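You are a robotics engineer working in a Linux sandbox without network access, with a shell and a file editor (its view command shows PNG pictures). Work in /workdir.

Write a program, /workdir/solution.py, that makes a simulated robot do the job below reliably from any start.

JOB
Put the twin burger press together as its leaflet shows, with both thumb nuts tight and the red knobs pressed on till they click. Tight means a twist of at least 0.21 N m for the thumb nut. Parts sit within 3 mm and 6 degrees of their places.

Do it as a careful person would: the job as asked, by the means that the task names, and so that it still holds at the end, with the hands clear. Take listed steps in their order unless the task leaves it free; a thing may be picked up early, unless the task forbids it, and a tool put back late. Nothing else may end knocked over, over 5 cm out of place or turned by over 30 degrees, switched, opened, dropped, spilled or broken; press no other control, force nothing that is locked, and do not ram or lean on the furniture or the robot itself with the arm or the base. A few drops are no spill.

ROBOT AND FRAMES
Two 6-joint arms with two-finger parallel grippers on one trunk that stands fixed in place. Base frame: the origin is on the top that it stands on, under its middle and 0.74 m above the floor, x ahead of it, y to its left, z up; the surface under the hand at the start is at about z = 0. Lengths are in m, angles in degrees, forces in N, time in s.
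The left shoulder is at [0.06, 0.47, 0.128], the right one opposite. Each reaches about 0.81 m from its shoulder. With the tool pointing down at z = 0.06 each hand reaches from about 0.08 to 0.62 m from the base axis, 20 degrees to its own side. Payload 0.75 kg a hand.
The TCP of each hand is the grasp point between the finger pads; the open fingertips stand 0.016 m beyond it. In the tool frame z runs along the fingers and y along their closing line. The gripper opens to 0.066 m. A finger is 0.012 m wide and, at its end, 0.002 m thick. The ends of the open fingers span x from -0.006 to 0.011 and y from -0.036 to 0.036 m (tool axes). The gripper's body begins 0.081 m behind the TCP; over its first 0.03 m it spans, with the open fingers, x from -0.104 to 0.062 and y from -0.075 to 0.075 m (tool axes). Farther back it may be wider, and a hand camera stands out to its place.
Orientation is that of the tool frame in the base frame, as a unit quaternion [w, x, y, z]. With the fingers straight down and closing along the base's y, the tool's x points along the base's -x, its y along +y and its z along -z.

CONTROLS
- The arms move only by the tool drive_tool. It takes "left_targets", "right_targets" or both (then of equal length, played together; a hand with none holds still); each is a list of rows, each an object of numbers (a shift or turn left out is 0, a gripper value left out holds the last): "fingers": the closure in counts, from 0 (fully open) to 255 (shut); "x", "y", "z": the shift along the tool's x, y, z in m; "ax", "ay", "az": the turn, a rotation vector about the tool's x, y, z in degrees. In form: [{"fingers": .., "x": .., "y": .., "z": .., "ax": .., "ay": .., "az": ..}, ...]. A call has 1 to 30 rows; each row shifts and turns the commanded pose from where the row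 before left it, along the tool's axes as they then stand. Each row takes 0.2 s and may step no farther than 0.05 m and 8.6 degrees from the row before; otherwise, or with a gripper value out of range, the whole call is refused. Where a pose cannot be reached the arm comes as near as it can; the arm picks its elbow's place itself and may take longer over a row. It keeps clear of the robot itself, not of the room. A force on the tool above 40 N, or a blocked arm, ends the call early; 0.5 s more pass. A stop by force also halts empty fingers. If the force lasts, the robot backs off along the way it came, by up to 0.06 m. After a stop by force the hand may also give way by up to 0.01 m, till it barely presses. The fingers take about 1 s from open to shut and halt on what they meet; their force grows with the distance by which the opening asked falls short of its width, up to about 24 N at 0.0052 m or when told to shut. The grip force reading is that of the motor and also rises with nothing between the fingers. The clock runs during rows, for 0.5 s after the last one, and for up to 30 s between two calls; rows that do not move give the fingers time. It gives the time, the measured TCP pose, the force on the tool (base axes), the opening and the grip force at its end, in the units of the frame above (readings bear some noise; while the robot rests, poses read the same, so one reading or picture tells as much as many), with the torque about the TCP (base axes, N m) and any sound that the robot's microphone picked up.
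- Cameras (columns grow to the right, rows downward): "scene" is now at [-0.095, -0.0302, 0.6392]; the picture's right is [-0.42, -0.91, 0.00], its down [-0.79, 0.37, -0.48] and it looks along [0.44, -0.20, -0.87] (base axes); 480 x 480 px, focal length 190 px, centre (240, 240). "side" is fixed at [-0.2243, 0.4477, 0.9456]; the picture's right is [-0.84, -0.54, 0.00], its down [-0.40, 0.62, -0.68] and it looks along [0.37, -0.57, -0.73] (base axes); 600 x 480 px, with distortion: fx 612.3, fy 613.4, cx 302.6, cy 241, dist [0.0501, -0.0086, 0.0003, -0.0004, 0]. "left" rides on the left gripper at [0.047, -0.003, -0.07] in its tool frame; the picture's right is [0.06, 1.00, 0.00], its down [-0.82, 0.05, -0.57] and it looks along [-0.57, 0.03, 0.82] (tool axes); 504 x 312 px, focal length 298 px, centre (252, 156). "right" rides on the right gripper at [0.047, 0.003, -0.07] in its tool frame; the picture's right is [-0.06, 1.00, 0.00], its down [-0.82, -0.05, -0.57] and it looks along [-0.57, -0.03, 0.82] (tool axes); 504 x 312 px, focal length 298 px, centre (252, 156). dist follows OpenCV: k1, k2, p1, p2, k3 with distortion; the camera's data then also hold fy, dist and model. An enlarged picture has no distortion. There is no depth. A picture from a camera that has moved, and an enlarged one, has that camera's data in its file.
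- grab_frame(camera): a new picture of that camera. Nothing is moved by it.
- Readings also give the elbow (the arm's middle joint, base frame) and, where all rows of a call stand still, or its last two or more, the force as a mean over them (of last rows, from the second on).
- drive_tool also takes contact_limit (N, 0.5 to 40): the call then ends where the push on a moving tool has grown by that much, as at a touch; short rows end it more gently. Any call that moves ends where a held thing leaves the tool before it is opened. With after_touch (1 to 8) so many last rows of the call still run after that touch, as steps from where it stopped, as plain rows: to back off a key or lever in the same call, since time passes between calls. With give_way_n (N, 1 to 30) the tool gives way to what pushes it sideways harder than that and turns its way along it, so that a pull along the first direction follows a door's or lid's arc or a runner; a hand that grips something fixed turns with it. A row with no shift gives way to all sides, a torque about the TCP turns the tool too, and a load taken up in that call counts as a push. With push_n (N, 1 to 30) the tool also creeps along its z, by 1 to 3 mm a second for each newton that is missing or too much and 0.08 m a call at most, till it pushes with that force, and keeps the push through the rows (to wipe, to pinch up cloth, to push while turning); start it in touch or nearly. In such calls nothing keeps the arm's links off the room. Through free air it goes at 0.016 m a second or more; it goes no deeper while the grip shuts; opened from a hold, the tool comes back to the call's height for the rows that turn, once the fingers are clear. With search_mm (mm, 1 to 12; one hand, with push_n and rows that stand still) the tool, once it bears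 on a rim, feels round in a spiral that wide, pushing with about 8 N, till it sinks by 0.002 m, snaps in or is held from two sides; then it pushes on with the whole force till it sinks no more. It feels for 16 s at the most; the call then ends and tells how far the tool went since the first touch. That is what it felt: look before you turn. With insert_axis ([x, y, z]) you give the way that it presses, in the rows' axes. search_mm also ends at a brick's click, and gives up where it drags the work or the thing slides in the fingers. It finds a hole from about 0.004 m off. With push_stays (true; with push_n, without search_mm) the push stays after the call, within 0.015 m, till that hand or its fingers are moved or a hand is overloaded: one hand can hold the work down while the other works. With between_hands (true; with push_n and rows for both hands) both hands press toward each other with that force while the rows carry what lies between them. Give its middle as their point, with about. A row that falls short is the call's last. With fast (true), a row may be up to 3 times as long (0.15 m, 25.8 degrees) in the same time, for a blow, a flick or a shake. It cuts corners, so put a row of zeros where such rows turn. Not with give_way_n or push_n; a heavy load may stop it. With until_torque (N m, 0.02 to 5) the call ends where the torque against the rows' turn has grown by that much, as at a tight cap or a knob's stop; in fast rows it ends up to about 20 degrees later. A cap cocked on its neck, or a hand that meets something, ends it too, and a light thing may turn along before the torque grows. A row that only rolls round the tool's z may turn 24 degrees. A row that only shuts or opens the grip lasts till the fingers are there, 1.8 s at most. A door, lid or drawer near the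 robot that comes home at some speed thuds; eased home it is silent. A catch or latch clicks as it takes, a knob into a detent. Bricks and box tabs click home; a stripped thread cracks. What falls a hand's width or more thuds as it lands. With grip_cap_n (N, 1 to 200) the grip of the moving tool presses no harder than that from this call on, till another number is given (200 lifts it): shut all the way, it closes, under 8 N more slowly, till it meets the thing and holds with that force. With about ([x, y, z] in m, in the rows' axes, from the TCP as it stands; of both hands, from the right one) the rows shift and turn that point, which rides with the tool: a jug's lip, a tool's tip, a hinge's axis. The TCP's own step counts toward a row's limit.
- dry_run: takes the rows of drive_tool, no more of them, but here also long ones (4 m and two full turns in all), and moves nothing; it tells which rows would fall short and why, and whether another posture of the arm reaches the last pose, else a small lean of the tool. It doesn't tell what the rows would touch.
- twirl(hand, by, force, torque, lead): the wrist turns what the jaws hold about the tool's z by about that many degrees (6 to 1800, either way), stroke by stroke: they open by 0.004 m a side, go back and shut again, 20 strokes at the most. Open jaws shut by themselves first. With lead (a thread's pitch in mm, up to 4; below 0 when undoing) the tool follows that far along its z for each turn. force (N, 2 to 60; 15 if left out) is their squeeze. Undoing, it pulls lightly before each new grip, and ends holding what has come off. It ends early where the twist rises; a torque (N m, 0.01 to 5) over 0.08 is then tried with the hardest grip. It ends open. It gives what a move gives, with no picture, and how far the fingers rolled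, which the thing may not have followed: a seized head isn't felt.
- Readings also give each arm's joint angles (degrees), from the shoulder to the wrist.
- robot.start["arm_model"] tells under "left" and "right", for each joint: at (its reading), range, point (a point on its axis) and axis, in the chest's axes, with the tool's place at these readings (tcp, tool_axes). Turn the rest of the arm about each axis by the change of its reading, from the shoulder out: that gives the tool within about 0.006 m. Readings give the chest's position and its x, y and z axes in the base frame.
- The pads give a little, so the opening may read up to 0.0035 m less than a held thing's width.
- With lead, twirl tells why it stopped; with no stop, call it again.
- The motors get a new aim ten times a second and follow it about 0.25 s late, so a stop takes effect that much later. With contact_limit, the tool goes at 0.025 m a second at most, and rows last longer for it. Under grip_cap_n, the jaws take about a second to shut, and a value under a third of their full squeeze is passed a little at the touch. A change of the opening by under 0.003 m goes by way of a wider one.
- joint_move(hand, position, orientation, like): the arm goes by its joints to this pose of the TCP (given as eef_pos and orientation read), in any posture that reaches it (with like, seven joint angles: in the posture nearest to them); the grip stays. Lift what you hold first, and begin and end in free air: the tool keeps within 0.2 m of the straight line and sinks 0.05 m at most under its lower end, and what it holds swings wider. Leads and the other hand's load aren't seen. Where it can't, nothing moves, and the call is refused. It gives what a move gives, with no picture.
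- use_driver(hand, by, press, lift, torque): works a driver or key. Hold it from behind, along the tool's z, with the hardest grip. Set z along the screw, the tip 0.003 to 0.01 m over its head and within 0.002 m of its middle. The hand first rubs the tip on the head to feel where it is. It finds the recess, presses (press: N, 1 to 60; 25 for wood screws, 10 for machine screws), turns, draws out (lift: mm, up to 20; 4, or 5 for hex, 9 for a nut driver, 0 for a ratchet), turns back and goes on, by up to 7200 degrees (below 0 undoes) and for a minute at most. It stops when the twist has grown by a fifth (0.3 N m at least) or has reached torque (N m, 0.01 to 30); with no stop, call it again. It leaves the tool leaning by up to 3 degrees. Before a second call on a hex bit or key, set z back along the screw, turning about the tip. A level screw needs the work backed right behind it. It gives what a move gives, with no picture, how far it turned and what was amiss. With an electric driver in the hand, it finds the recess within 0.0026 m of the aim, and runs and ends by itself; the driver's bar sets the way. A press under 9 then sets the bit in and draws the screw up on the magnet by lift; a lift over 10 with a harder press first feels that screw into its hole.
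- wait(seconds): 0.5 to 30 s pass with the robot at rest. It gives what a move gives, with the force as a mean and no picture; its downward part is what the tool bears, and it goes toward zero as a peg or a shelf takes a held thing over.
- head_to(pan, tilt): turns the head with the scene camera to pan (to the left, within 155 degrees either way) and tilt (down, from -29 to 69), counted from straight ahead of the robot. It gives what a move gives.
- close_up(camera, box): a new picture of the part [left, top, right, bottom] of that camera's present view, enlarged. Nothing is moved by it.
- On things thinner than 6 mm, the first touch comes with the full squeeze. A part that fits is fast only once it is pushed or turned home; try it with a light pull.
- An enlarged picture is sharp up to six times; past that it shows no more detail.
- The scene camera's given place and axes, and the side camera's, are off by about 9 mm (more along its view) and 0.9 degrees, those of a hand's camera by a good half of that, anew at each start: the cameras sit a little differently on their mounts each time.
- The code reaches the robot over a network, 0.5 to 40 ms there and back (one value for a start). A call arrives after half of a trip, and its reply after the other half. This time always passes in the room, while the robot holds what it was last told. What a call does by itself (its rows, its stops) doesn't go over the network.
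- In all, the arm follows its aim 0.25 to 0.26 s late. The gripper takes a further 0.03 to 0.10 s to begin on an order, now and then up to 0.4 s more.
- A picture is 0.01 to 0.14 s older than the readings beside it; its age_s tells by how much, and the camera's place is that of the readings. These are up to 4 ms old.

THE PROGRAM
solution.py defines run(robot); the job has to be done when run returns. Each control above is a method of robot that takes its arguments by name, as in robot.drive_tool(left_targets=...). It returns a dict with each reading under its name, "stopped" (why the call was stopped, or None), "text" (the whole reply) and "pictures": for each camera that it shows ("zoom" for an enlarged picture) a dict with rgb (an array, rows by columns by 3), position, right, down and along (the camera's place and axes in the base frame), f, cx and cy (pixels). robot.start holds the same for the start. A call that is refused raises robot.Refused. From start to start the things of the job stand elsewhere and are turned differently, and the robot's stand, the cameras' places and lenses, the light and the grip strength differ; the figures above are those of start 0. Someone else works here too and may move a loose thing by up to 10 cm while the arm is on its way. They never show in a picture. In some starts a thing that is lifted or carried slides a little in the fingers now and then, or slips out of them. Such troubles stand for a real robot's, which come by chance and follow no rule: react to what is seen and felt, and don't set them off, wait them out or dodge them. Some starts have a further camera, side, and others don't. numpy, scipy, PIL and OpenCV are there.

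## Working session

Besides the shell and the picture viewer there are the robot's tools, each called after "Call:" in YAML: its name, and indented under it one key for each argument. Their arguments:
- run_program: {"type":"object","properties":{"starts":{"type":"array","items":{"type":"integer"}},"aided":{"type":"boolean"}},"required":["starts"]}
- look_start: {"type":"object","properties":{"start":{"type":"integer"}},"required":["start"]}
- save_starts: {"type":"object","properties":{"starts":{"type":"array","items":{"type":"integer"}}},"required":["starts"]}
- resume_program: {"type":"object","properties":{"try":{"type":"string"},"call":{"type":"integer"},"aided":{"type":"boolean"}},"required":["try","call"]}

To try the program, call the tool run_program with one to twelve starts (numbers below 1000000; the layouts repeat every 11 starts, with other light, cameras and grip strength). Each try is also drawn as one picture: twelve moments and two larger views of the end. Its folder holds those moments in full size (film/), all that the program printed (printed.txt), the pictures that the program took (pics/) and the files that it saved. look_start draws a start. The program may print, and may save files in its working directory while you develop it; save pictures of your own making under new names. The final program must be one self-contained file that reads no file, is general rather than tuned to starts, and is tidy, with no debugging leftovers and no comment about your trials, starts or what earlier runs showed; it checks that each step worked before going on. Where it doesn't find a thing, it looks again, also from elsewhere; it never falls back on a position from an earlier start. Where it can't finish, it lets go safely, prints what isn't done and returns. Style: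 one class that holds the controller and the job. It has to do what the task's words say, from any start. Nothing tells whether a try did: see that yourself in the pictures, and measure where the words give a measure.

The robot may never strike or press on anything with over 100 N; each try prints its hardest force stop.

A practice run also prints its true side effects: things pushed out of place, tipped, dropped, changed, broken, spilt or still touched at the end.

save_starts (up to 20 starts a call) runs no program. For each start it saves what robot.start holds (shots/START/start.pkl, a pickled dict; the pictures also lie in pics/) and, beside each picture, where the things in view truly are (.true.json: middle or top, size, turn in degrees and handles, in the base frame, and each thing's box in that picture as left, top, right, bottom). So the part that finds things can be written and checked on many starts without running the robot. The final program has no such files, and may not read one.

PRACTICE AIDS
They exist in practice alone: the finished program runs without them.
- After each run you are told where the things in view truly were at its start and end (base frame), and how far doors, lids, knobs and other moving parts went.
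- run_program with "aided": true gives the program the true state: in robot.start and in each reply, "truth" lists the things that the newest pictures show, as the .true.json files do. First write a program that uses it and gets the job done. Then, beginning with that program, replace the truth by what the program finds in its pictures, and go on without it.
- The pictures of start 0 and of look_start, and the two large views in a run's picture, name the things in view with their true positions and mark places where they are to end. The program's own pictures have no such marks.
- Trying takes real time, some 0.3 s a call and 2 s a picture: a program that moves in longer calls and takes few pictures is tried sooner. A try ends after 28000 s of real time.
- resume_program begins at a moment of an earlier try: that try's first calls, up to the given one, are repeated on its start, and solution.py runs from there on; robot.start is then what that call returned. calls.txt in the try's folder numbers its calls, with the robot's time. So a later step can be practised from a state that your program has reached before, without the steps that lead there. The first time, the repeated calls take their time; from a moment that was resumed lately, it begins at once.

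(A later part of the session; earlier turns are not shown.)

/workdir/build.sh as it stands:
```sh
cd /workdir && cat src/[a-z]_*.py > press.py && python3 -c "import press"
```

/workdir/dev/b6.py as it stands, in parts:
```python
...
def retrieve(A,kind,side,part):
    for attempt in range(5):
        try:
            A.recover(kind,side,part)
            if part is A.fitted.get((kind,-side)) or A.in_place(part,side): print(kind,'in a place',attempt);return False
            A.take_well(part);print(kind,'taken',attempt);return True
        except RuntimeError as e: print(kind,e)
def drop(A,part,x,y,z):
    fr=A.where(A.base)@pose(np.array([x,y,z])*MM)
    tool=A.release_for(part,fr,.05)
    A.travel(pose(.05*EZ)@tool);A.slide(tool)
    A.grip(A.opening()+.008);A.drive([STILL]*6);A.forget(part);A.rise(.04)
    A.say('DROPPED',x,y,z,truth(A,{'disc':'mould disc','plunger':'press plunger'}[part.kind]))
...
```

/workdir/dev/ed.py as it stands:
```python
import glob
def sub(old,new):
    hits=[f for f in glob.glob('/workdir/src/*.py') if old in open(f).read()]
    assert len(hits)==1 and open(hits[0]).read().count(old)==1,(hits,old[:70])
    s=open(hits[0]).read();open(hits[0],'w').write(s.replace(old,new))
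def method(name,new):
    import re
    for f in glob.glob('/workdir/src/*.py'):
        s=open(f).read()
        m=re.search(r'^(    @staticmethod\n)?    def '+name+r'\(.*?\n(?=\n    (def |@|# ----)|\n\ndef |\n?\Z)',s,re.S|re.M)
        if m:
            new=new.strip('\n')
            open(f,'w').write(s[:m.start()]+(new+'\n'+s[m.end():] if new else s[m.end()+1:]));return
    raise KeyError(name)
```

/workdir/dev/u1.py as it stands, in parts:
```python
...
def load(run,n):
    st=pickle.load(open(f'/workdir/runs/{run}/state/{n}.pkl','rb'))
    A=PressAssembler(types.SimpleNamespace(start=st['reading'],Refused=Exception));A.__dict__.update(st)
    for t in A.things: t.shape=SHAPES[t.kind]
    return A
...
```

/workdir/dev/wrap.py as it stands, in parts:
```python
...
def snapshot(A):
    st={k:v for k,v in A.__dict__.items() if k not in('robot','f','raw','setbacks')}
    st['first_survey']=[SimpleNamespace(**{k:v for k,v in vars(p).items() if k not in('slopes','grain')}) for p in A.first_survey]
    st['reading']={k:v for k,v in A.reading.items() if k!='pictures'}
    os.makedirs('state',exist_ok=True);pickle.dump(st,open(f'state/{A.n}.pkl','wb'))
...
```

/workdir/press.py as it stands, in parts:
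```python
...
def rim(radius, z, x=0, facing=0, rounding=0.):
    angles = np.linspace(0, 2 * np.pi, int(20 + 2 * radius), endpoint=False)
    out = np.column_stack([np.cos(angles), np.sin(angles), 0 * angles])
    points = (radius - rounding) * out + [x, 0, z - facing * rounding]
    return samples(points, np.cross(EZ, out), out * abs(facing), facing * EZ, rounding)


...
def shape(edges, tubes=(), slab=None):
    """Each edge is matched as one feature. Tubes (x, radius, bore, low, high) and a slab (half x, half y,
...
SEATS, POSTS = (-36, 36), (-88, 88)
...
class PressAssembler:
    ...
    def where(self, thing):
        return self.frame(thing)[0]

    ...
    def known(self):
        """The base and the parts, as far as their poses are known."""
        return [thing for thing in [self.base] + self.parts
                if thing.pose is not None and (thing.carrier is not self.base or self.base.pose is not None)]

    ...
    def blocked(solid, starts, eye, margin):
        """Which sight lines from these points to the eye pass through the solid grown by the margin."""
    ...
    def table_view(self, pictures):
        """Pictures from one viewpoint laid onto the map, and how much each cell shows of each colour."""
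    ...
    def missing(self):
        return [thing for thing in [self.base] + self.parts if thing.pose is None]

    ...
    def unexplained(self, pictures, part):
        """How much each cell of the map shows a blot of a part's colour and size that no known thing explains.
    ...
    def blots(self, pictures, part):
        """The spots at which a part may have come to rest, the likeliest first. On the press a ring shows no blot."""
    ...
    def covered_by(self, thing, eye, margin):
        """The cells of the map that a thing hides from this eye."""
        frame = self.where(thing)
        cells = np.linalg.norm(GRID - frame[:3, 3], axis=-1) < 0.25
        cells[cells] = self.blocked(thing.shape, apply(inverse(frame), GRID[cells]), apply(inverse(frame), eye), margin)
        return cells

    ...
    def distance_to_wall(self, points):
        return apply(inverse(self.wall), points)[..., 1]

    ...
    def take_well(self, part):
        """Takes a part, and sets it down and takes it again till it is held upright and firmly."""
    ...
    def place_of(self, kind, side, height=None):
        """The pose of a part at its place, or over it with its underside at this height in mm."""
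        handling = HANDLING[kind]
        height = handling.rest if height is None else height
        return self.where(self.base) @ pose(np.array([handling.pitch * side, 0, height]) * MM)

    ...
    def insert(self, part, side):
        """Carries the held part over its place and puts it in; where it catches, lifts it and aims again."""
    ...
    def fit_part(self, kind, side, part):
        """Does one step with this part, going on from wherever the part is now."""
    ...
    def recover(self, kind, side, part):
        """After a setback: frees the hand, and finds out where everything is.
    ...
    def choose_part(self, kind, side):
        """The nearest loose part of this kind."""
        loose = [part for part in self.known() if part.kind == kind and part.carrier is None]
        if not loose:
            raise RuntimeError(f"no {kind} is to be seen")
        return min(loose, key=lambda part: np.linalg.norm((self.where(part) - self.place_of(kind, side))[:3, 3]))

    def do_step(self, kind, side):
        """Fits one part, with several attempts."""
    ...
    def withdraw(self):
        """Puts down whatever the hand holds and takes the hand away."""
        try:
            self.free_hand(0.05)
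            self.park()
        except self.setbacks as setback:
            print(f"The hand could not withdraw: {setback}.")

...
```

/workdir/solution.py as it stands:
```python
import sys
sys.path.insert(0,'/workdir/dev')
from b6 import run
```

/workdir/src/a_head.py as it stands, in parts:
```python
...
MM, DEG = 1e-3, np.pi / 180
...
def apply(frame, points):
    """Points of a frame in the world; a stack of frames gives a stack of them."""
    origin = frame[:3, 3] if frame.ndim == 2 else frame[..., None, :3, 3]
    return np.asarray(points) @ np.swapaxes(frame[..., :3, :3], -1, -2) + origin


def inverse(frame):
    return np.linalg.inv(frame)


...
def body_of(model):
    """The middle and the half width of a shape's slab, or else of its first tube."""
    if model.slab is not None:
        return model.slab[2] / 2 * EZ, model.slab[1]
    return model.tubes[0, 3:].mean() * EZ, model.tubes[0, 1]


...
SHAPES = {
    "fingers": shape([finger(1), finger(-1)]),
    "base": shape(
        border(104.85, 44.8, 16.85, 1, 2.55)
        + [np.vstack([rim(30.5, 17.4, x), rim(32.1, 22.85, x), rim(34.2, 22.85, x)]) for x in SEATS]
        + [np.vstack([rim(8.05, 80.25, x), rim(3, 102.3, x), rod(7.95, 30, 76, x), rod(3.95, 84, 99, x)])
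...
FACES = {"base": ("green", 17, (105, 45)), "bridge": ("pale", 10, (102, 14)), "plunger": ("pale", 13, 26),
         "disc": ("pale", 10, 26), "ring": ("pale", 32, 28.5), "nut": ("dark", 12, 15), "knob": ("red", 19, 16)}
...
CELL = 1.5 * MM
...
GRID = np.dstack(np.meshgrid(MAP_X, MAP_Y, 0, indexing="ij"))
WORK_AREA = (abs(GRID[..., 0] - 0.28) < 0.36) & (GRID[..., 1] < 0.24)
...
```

```bash
cd /workdir; cp keep_v6.py solution.py; grep -v -E " move |bridge NO|choose|miss \[|grip " runs/068_start107/log.txt | cut -c1-200
```

```text
  42  321.2  >> recover disc -1 disc
  44  323.5   >> back_off 0.03
  46  326.0   >> seek_on_press disc -1
  54  336.4    fit#55 disc NO 0.37 at [ 180.2 -107.2   17. ] d [0. 0. 0.] tilt [ 0. -0.] on base [-36.  -0.  17.] 
  54  336.4    fit#56 disc NO 0.53 at [ 180.2 -107.2   46.2] d [0. 0. 0.] tilt [ 0. -0.] on base [-36.    0.   46.2] 
  54  336.4    fit#57 disc NO 0.39 at [ 180.2 -107.2   49. ] d [0. 0. 0.] tilt [ 0. -0.] on base [-36.   0.  49.] 
  54  336.4    FORGET disc
  54  336.4    fit#58 disc NO 0.04 at [ 180.2 -107.2   17. ] d [0. 0. 0.] tilt [ 0. -0.] on base [-36.  -0.  17.] 
  54  336.4    fit#59 disc NO 0.52 at [ 180.2 -107.2   46.2] d [0. 0. 0.] tilt [ 0. -0.] on base [-36.    0.   46.2] 
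  54  336.4    fit#60 disc NO 0.33 at [ 180.2 -107.2   49. ] d [0. 0. 0.] tilt [ 0. -0.] on base [-36.   0.  49.] 
  54  336.4    FORGET disc
  54  336.4    >> examine disc
  67  359.4     try#61 disc n=52 9s 0.88 tilt 1 yaw -139 [ 189 -121   50] top 0.88
  67  359.4     LAY disc [ 189.  -121.2   49.6] tilt 1 yaw -139
  67  359.4     GREEN 0.00 of 1.00
  67  359.4   >> search
  75  374.7    fit#62 bridge ok 1.00 at [  86.2 -290.8    0. ] d [0.5 0.4 0. ] tilt [-0.  0.] 
  75  374.7  >> take disc
  80  385.0   fit#63 disc ok 0.97 at [ 189.2 -120.7   49.5] d [ 0.2  0.4 -0.1] tilt [ 0.8 -1.7] 
  84  388.0   fit#64 disc ok 0.97 at [ 189.4 -120.8   49.6] d [ 0.2 -0.1  0.1] tilt [ 0.6 -0.9] 
  92  397.7   fit#65 disc ok 0.99 at [ 188.6 -123.1   75.3] d [-0.1  0.1 -0.5] tilt [0.9 1.1] in hand [ 3.9 -0.  21.5] 1 
  97  407.6  FORGET disc
  98  409.9  DROPPED -20 -52 58 ['[ 432 -178    5] t0', '[ 199 -182    5] t0']
  98  409.9  >> recover disc -1 disc
 100  412.4   >> back_off 0.03
 102  414.9   >> search
 110  419.8    fit#66 disc ok 0.86 at [ 201.2 -184.     0. ] d [ 1.7 -0.6  0. ] tilt [-0.  0.] 
 110  419.8  >> take disc
 115  427.6   fit#67 disc ok 0.90 at [ 203.2 -183.3    0. ] d [2.  0.7 0. ] tilt [0. 0.] 
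 119  430.7   fit#68 disc ok 0.97 at [ 203.3 -183.1    0. ] d [ 0.1  0.2 -0. ] tilt [0. 0.] 
 128  441.8   fit#69 disc ok 0.98 at [ 203.8 -184.4   27.6] d [ 0.   0.1 -0.1] tilt [-0.   0.3] in hand [ 2.8 -0.  20.2] 0 
 134  456.8  FORGET disc
 135  459.2  DROPPED 3 12 58 ['[ 432 -178    5] t0', '[217 -93  54] t0']
 135  459.2  >> recover disc -1 disc
 137  461.7   >> back_off 0.03
 139  464.1   >> seek_on_press disc -1
 148  477.1    fit#70 disc NO 0.41 at [ 180.2 -107.2   17. ] d [0. 0. 0.] tilt [ 0. -0.] on base [-36.  -0.  17.] 
 148  477.1    fit#71 disc ok 0.70 at [ 180.4 -106.1   42.7] d [ 0.1  1.1 -3.5] tilt [-1.   0.8] on base [-35.8   1.   42.7] 
 148  477.1    GREEN 0.64 of 1.00
 148  477.1    FORGET disc
 148  477.1    >> examine disc
 161  499.4     try#72 disc n=52 10s 0.96 tilt 2 yaw 117 [222 -95  51] top 0.96
 161  499.4     LAY disc [221.9 -94.7  50.9] tilt 2 yaw 117
 161  499.4     GREEN 0.00 of 1.00
 161  499.4   >> search
 163  515.5  >> take disc
 168  523.2   fit#73 disc ok 0.97 at [222.4 -94.9  50.8] d [ 0.5 -0.2 -0. ] tilt [-0.4  0.7] 
 172  526.3   fit#74 disc ok 0.95 at [222.4 -94.8  50.6] d [ 0.   0.1 -0.2] tilt [-0.3  0.6] 
 180  536.0   fit#75 disc ok 0.99 at [221.8 -96.6  76.3] d [ 0.2  0.2 -0.5] tilt [0.  0.4] in hand [ 3.4 -0.1 19.5] 0 
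 185  546.8  FORGET disc
 187  550.5  DROPPED 36 0 54 ['[ 432 -178    5] t0', '[ 249 -103   22] t0']
 187  550.5  >> recover disc -1 disc
 189  552.8   >> back_off 0.03
 191  555.3   >> search
 200  562.9    blots disc [ 243 -104   64] [ 122 -106  100] [ 294 -105   94]
 200  562.9    >> examine disc
 213  586.0     try#76 disc n=52 10s 0.97 tilt 10 yaw 177 [ 254 -105   20] top 0.98
 213  586.0     LAY disc [ 254.  -104.6   19.8] tilt 10 yaw 177
 213  586.0     GREEN 0.00 of 1.00
 213  586.0   >> seek_on_press disc 1
 221  608.0    fit#77 disc ok 0.96 at [ 253.2 -106.1   16.9] d [ 1.2  0.2 -0.1] tilt [0.4 1.1] on base [37.   0.3 16.9] 
 221  608.0    GREEN 0.00 of 1.00
 221  608.0  >> withdraw
 223  610.6   >> back_off 0.05
 227  620.7  errors [-0.8 -0.1  0.1  0.   0.2  1. ] [  1.3  -1.5 -11.9] wall 0.18523071807738745 real 275.7872040271759
```

```bash
cd /workdir; python3 - <<'E'
import sys
sys.path.insert(0,'dev')
from ed import *
method('unexplained','''    def unexplained(self, pictures, part):
        """How much each cell of the map shows a blot of a part's colour and size that no known thing explains.

        A disc or a plunger stands out even on the press, against the plate's glare and the rings' rims.
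        """
        view, colour = self.table_view(pictures), FACES[part.kind][0]
        shade = getattr(view, colour) * (self.distance_to_wall(GRID) > 0.025) * WORK_AREA
        solids = {kind: SHAPES[kind] for kind in FACES if FACES[kind][0] == colour}
        if part.kind in ("disc", "plunger"):
            solids.update(base=BARE_POSTS, ring=None)
        elif colour == "pale":
            solids.update(base=self.base.shape)
        for thing in self.known():
            if thing is not part and solids.get(thing.kind):
                shade[self.covered_by(thing, view.eye, 4 * MM, solids[thing.kind])] = 0
        size = body_of(part.shape)[1] / CELL
        return cv2.GaussianBlur(shade, (0, 0), 0.45 * size) - cv2.GaussianBlur(shade, (0, 0), 1.4 * size), view.eye
''')
method('covered_by','''    def covered_by(self, thing, eye, margin, solid=None):
        """The cells of the map that a thing, or this solid piece of it, hides from this eye."""
        frame = self.where(thing)
        cells, local = np.linalg.norm(GRID - frame[:3, 3], axis=-1) < 0.25, inverse(frame)
        cells[cells] = self.blocked(solid or thing.shape, apply(local, GRID[cells]), apply(local, eye), margin)
        return cells
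''')
E
sed -n '/^    "knob": shape/,/^FACES/p' src/a_head.py; sed -n 143,152p src/a_head.py
```

```text
    "knob": shape([np.vstack([rim(15.8, 23.85, 0, 1, 3.3), rim(15.8, 12.9, 0, -1, 1.5), rim(9.7, 0), rim(4.4, 0),
                              rod(9.7, 2, 10)])],
                  [(0, 15.3, 0, 13.5, 22), (0, 9.7, 0, 0, 13.5)]),
}
FEATURES = max(model.features.max() for model in SHAPES.values()) + 1

# How each kind shows from above: its colour, the height of the face that has it, and that face's
# size as a radius or as half length and half width.
FACES = {"base": ("green", 17, (105, 45)), "bridge": ("pale", 10, (102, 14)), "plunger": ("pale", 13, 26),
                  [(0, 15.3, 0, 13.5, 22), (0, 9.7, 0, 0, 13.5)]),
}
FEATURES = max(model.features.max() for model in SHAPES.values()) + 1

# How each kind shows from above: its colour, the height of the face that has it, and that face's
# size as a radius or as half length and half width.
FACES = {"base": ("green", 17, (105, 45)), "bridge": ("pale", 10, (102, 14)), "plunger": ("pale", 13, 26),
         "disc": ("pale", 10, 26), "ring": ("pale", 32, 28.5), "nut": ("dark", 12, 15), "knob": ("red", 19, 16)}

# The parts in the leaflet's order. On the part: the width that the fingers hold, its height, and the
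```

```bash
cd /workdir; python3 - <<'E'
import sys
sys.path.insert(0,'dev')
from ed import *
sub('''FEATURES = max(model''','''BARE_POSTS = shape([rim(8, 102, x) for x in POSTS], [(x, 8, 0, 17, 102) for x in POSTS])
FEATURES = max(model''')
E
sh build.sh; awk 'length>120' press.py
python3 - <<'E'
import sys
sys.path[:0]=['/workdir','/workdir/dev']
from u1 import *
A=load('067_start107',42)
disc=[p for p in A.missing() if p.kind=='disc'][0];disc.last_seen=np.eye(4)
print([(x/MM).round() for x in A.blots(A.first_survey,disc)])
for k in('ring','plunger','bridge','nut','knob'):
    p=[p for p in A.parts if p.kind==k][0];p.last_seen=np.eye(4)
    print(k,[(x/MM).round() for x in A.blots(A.first_survey,p)])
E
cat > dev/b7.py <<'E'
import sys
sys.path.insert(0,'/workdir/dev')
from b6 import *
def job(A):
    disc=[p for p in A.missing() if p.kind=='disc'][0]
    disc.last_seen=A.place_of('disc',-1,115)
    if retrieve(A,'disc',-1,disc):
        drop(A,disc,-20,-62,19)
    for side in -1,1:
        if side==-1:
            try: A.recover('disc',side,disc)
            except RuntimeError as e: print(e)
            try: A.fit_part('disc',side,disc);A.fitted['disc',side]=disc;continue
            except RuntimeError as e: print('first',e)
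            A.recover('disc',side,disc)
        A.do_step('disc',side)
    snapshot(A)
    part=A.choose_part('plunger',-1);A.take_well(part)
    for x,y,z in (-30,14,54),(0,-10,56):
        drop(A,part,x,y,z)
        if not retrieve(A,'plunger',-1,part): break
    print(list(A.fitted));A.withdraw();snapshot(A)
def run(robot): run0(robot,job,state=('067_start107',42))
E
printf "import sys\nsys.path.insert(0,'/workdir/dev')\nfrom b7 import run\n" > solution.py
```

```text
[array([ 184., -122.,   64.])]
ring []
plunger [array([ 297., -347.,   32.]), array([ 184., -122.,   64.])]
bridge [array([  84., -307.,   12.]), array([227., 171.,  12.])]
nut [array([ 192., -436.,   30.]), array([ 571., -606.,   12.]), array([ 381., -610.,   12.]), array([ 427., -610.,   12.]), array([271., 197.,  12.]), array([ 294., -104.,   74.]), array([380., 193.,  12.]), array([ 530., -610.,   12.]), array([316., 193.,  12.]), array([234., -80.,  40.]), array([427., 191.,  12.]), array([ 227., -613.,   12.]), array([ 224., -543.,   56.]), array([ 129., -111.,  118.]), array([ 225., -124.,   46.])]
knob [array([ 289., -276.,   38.]), array([291., 129.,  12.])]
```

Call:
resume_program:
  try: "067_start107"
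  call: 250
  aided: true

```text
start 107: the program ran to its end; ended at 934 s after 420 calls; force stops 0; side effects: none; picture: runs/069_start107/film.png
truly, at the start (base frame, m): press base middle [0.211, -0.104, 0.051], turned 1.0 degrees; press bridge middle [0.085, -0.288, 0.005], turned 87.0 degrees; mould ring middle [0.39, -0.023, 0.016], turned -26.0 degrees; mould disc middle [0.432, -0.178, 0.005], turned 141.0 degrees; press plunger middle [0.312, -0.355, 0.047], turned 84.0 degrees; mould ring middle [0.437, -0.334, 0.016], turned 105.0 degrees; mould disc middle [0.297, 0.008, 0.005], turned 84.0 degrees; press plunger middle [0.23, -0.541, 0.047], turned -53.0 degrees; thumb nut middle [0.457, -0.443, 0.008], turned -173.0 degrees; push knob middle [0.184, -0.352, 0.013], turned 67.0 degrees; thumb nut middle [0.201, -0.442, 0.008], turned 54.0 degrees; push knob middle [0.3, -0.28, 0.013], turned -126.0 degrees; pump spout middle [0.309, 0.128, 0.011], turned -90.0 degrees; pump plunger middle [0.275, 0.215, 0.061], turned 90.0 degrees; pump plunger middle [0.323, 0.215, 0.061], turned 90.0 degrees; pump barrel middle [0.371, 0.215, 0.067], turned 90.0 degrees
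truly, at the end (base frame, m): press base middle [0.211, -0.104, 0.051], turned 1.0 degrees; press bridge middle [0.085, -0.288, 0.005], turned 87.0 degrees; mould ring middle [0.175, -0.105, 0.033], turned -36.0 degrees; mould disc middle [0.246, -0.102, 0.022], turned -45.0 degrees; press plunger middle [0.188, -0.244, 0.047], turned 50.0 degrees; mould ring middle [0.247, -0.103, 0.033], turned -135.0 degrees; mould disc middle [0.175, -0.104, 0.022], turned -171.0 degrees; press plunger middle [0.23, -0.541, 0.047], turned -53.0 degrees; thumb nut middle [0.457, -0.443, 0.008], turned -173.0 degrees; push knob middle [0.184, -0.352, 0.013], turned 67.0 degrees; thumb nut middle [0.201, -0.442, 0.008], turned 54.0 degrees; push knob middle [0.309, -0.291, 0.013], turned -98.0 degrees; mustard jar middle [0.34, 0.515, 0.053], turned -93.0 degrees; ketchup jar middle [0.24, 0.515, 0.053], turned -86.0 degrees; pump stand middle [0.333, 0.36, 0.02], turned -90.0 degrees; screw collar middle [0.325, 0.603, 0.009], turned 90.0 degrees
disc taken 0
Setback with a disc: the arm stopped: stopped in row 30 (right hand): the held thing left the tool; the commanded pose is now the measured one.
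Setback with a disc: the arm stopped: stopped in row 1 (right hand): the held thing left the tool; the commanded pose is now the measured one.
plunger taken 0
plunger taken 0
[('ring', 1), ('ring', -1), ('disc', -1), ('disc', 1)]
```

```bash
cd /workdir; cp keep_v6.py solution.py; grep -E "DROPPED|>> (examine|seek|search|take|set_aside|recover)|!!|try|LAY|blots|GREEN" runs/069_start107/log.txt | cut -c1-170
```

```text
  42  321.2  >> recover disc -1 disc
  46  326.0   >> seek_on_press disc -1
  54  336.4    >> examine disc
  67  359.4     try#61 disc n=52 10s 0.96 tilt 1 yaw -64 [ 189 -121   50] top 0.96
  67  359.4     LAY disc [ 189.  -121.    49.8] tilt 1 yaw -64
  67  359.4     GREEN 0.00 of 1.00
  67  359.4   >> search
  75  375.3  >> take disc
  98  410.2  DROPPED -20 -62 19 ['[ 432 -178    5] t0', '[ 193 -172   14] t21']
  98  410.2  >> recover disc -1 disc
 102  415.2   >> search
 110  420.1    >> examine disc
 123  442.8     try#67 disc n=52 10s 0.99 tilt 22 yaw -89 [ 198 -172   10] top 0.99
 123  442.8     LAY disc [ 197.7 -171.9   10.2] tilt 22 yaw -89
 123  442.8     GREEN 0.00 of 1.00
 123  442.8  >> take disc
 167  503.8  GREEN 0.00 of 1.00
 167  503.8   >> take disc
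 185  524.5   >> set_aside disc
 199  542.6    LAY disc [ 432.  -156.9   -0.3] tilt 1 yaw 132
 199  542.6   >> take disc
 219  562.7   >> set_aside disc
 235  583.9    LAY disc [ 434.  -157.1   -0.3] tilt 1 yaw 163
 235  583.9   >> take disc
 259  614.1    !! insert the arm stopped: stopped in row 30 (right hand): the held thing left the tool; the commanded pose is now the measured one
 259  614.1   >> recover disc 1 disc
 260  614.8    !! recover the arm stopped: stopped in row 1 (right hand): the held thing left the tool; the commanded pose is now the measured one
 260  614.8   >> recover disc 1 disc
 264  620.4    >> search
 277  633.9   >> take disc
 315  678.8   GREEN 0.00 of 1.00
 315  678.8  >> take plunger
 341  723.6  DROPPED -30 14 54 ['[184 -92  96] t0', '[ 230 -541   47] t0']
 341  723.6  >> recover plunger -1 plunger
 345  729.0   >> seek_on_press plunger -1
 353  738.5    >> examine plunger
 366  761.5     try#120 plunger n=87 18s 0.86 tilt 0 yaw -97 [190 -93  51] top 0.86
 366  761.5     LAY plunger [189.5 -93.3  50.6] tilt 0 yaw -97
 366  761.5   >> search
 368  785.0  >> take plunger
 394  823.3  DROPPED 0 -10 56 ['[ 214 -114   96] t0', '[ 230 -541   47] t0']
 394  823.3  >> recover plunger -1 plunger
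 398  828.7   >> seek_on_press plunger -1
 406  835.7    >> examine plunger
 419  858.3     try#130 plunger n=87 14s 0.84 tilt 0 yaw -142 [ 218 -116   51] top 0.89
 419  858.3     LAY plunger [ 218.  -115.9   50.9] tilt 0 yaw -142
 419  858.3   >> search
 421  878.5  >> take plunger
 446  911.7   >> set_aside plunger
 458  930.0    LAY plunger [ 190.5 -244.6   -0.9] tilt 0 yaw -81
```

```bash
cd /workdir; cp press.py keep_v7.py; cp press.py solution.py; python3 -m py_compile solution.py && python3 -m pyflakes solution.py 2>/dev/null; diff keep_v6.py solution.py; grep -n -E "open\(|pickle|sys\.|import " solution.py
```

```text
144a145
> BARE_POSTS = shape([rim(8, 102, x) for x in POSTS], [(x, 8, 0, 17, 102) for x in POSTS])
697c698,701
<         """How much each cell of the map shows a blot of a part's colour and size that no known thing explains."""
---
>         """How much each cell of the map shows a blot of a part's colour and size that no known thing explains.
> 
>         A disc or a plunger stands out even on the press, against the plate's glare and the rings' rims.
>         """
699a704,708
>         solids = {kind: SHAPES[kind] for kind in FACES if FACES[kind][0] == colour}
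>         if part.kind in ("disc", "plunger"):
>             solids.update(base=BARE_POSTS, ring=None)
>         elif colour == "pale":
>             solids.update(base=self.base.shape)
701,702c710,711
<             if thing is not part and (colour == FACES[thing.kind][0] or (colour == "pale" and thing is self.base)):
<                 shade[self.covered_by(thing, view.eye, 4 * MM)] = 0
---
>             if thing is not part and solids.get(thing.kind):
>                 shade[self.covered_by(thing, view.eye, 4 * MM, solids[thing.kind])] = 0
729,730c738,739
<     def covered_by(self, thing, eye, margin):
<         """The cells of the map that a thing hides from this eye."""
---
>     def covered_by(self, thing, eye, margin, solid=None):
>         """The cells of the map that a thing, or this solid piece of it, hides from this eye."""
732,733c741,742
<         cells = np.linalg.norm(GRID - frame[:3, 3], axis=-1) < 0.25
<         cells[cells] = self.blocked(thing.shape, apply(inverse(frame), GRID[cells]), apply(inverse(frame), eye), margin)
---
>         cells, local = np.linalg.norm(GRID - frame[:3, 3], axis=-1) < 0.25, inverse(frame)
>         cells[cells] = self.blocked(solid or thing.shape, apply(local, GRID[cells]), apply(local, eye), margin)
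1116,1117c1125,1126
<         """Whether something would bear a part in this pose, and neither the room nor its twin is there."""
<         hull = apply(frame, part.shape.hull)
---
>         """Whether something would bear a part in this pose, and neither the room nor another part is there."""
>         hull, press = apply(frame, part.shape.hull), [self.base, *self.fitted.values()]
1121c1130,1131
<                 and all(np.linalg.norm((twin - frame)[:3, 3]) > 10 * MM for twin in twins))
---
>                 and all(np.linalg.norm((twin - frame)[:3, 3]) > 10 * MM for twin in twins)
>                 and (part.kind != "disc" or self.distance_to_things(hull.mean(0), [part, *press]) > 0))
1133a1144
>         A part that shows again where it was lost may lean on something, and gets a close look too.
1144a1156,1157
>                 elif part.pose is not None and np.linalg.norm((part.pose - part.last_seen)[:3, 3]) < 0.02:
>                     self.examine(part, part.pose[:3, 3] + 0.012 * EZ)
1683c1696,1698
<         if part is not None and part.pose is None and (kind, -side) not in self.fitted:
---
>         if part is None or (kind, -side) in self.fitted:
>             return
>         if part.pose is None or (side and self.miss(part, self.place_of(kind, -side))[0] < 6 * MM):
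7:import itertools
8:from types import SimpleNamespace
10:import cv2
11:import numpy as np
12:from scipy import ndimage, stats
13:from scipy.spatial.transform import Rotation
```

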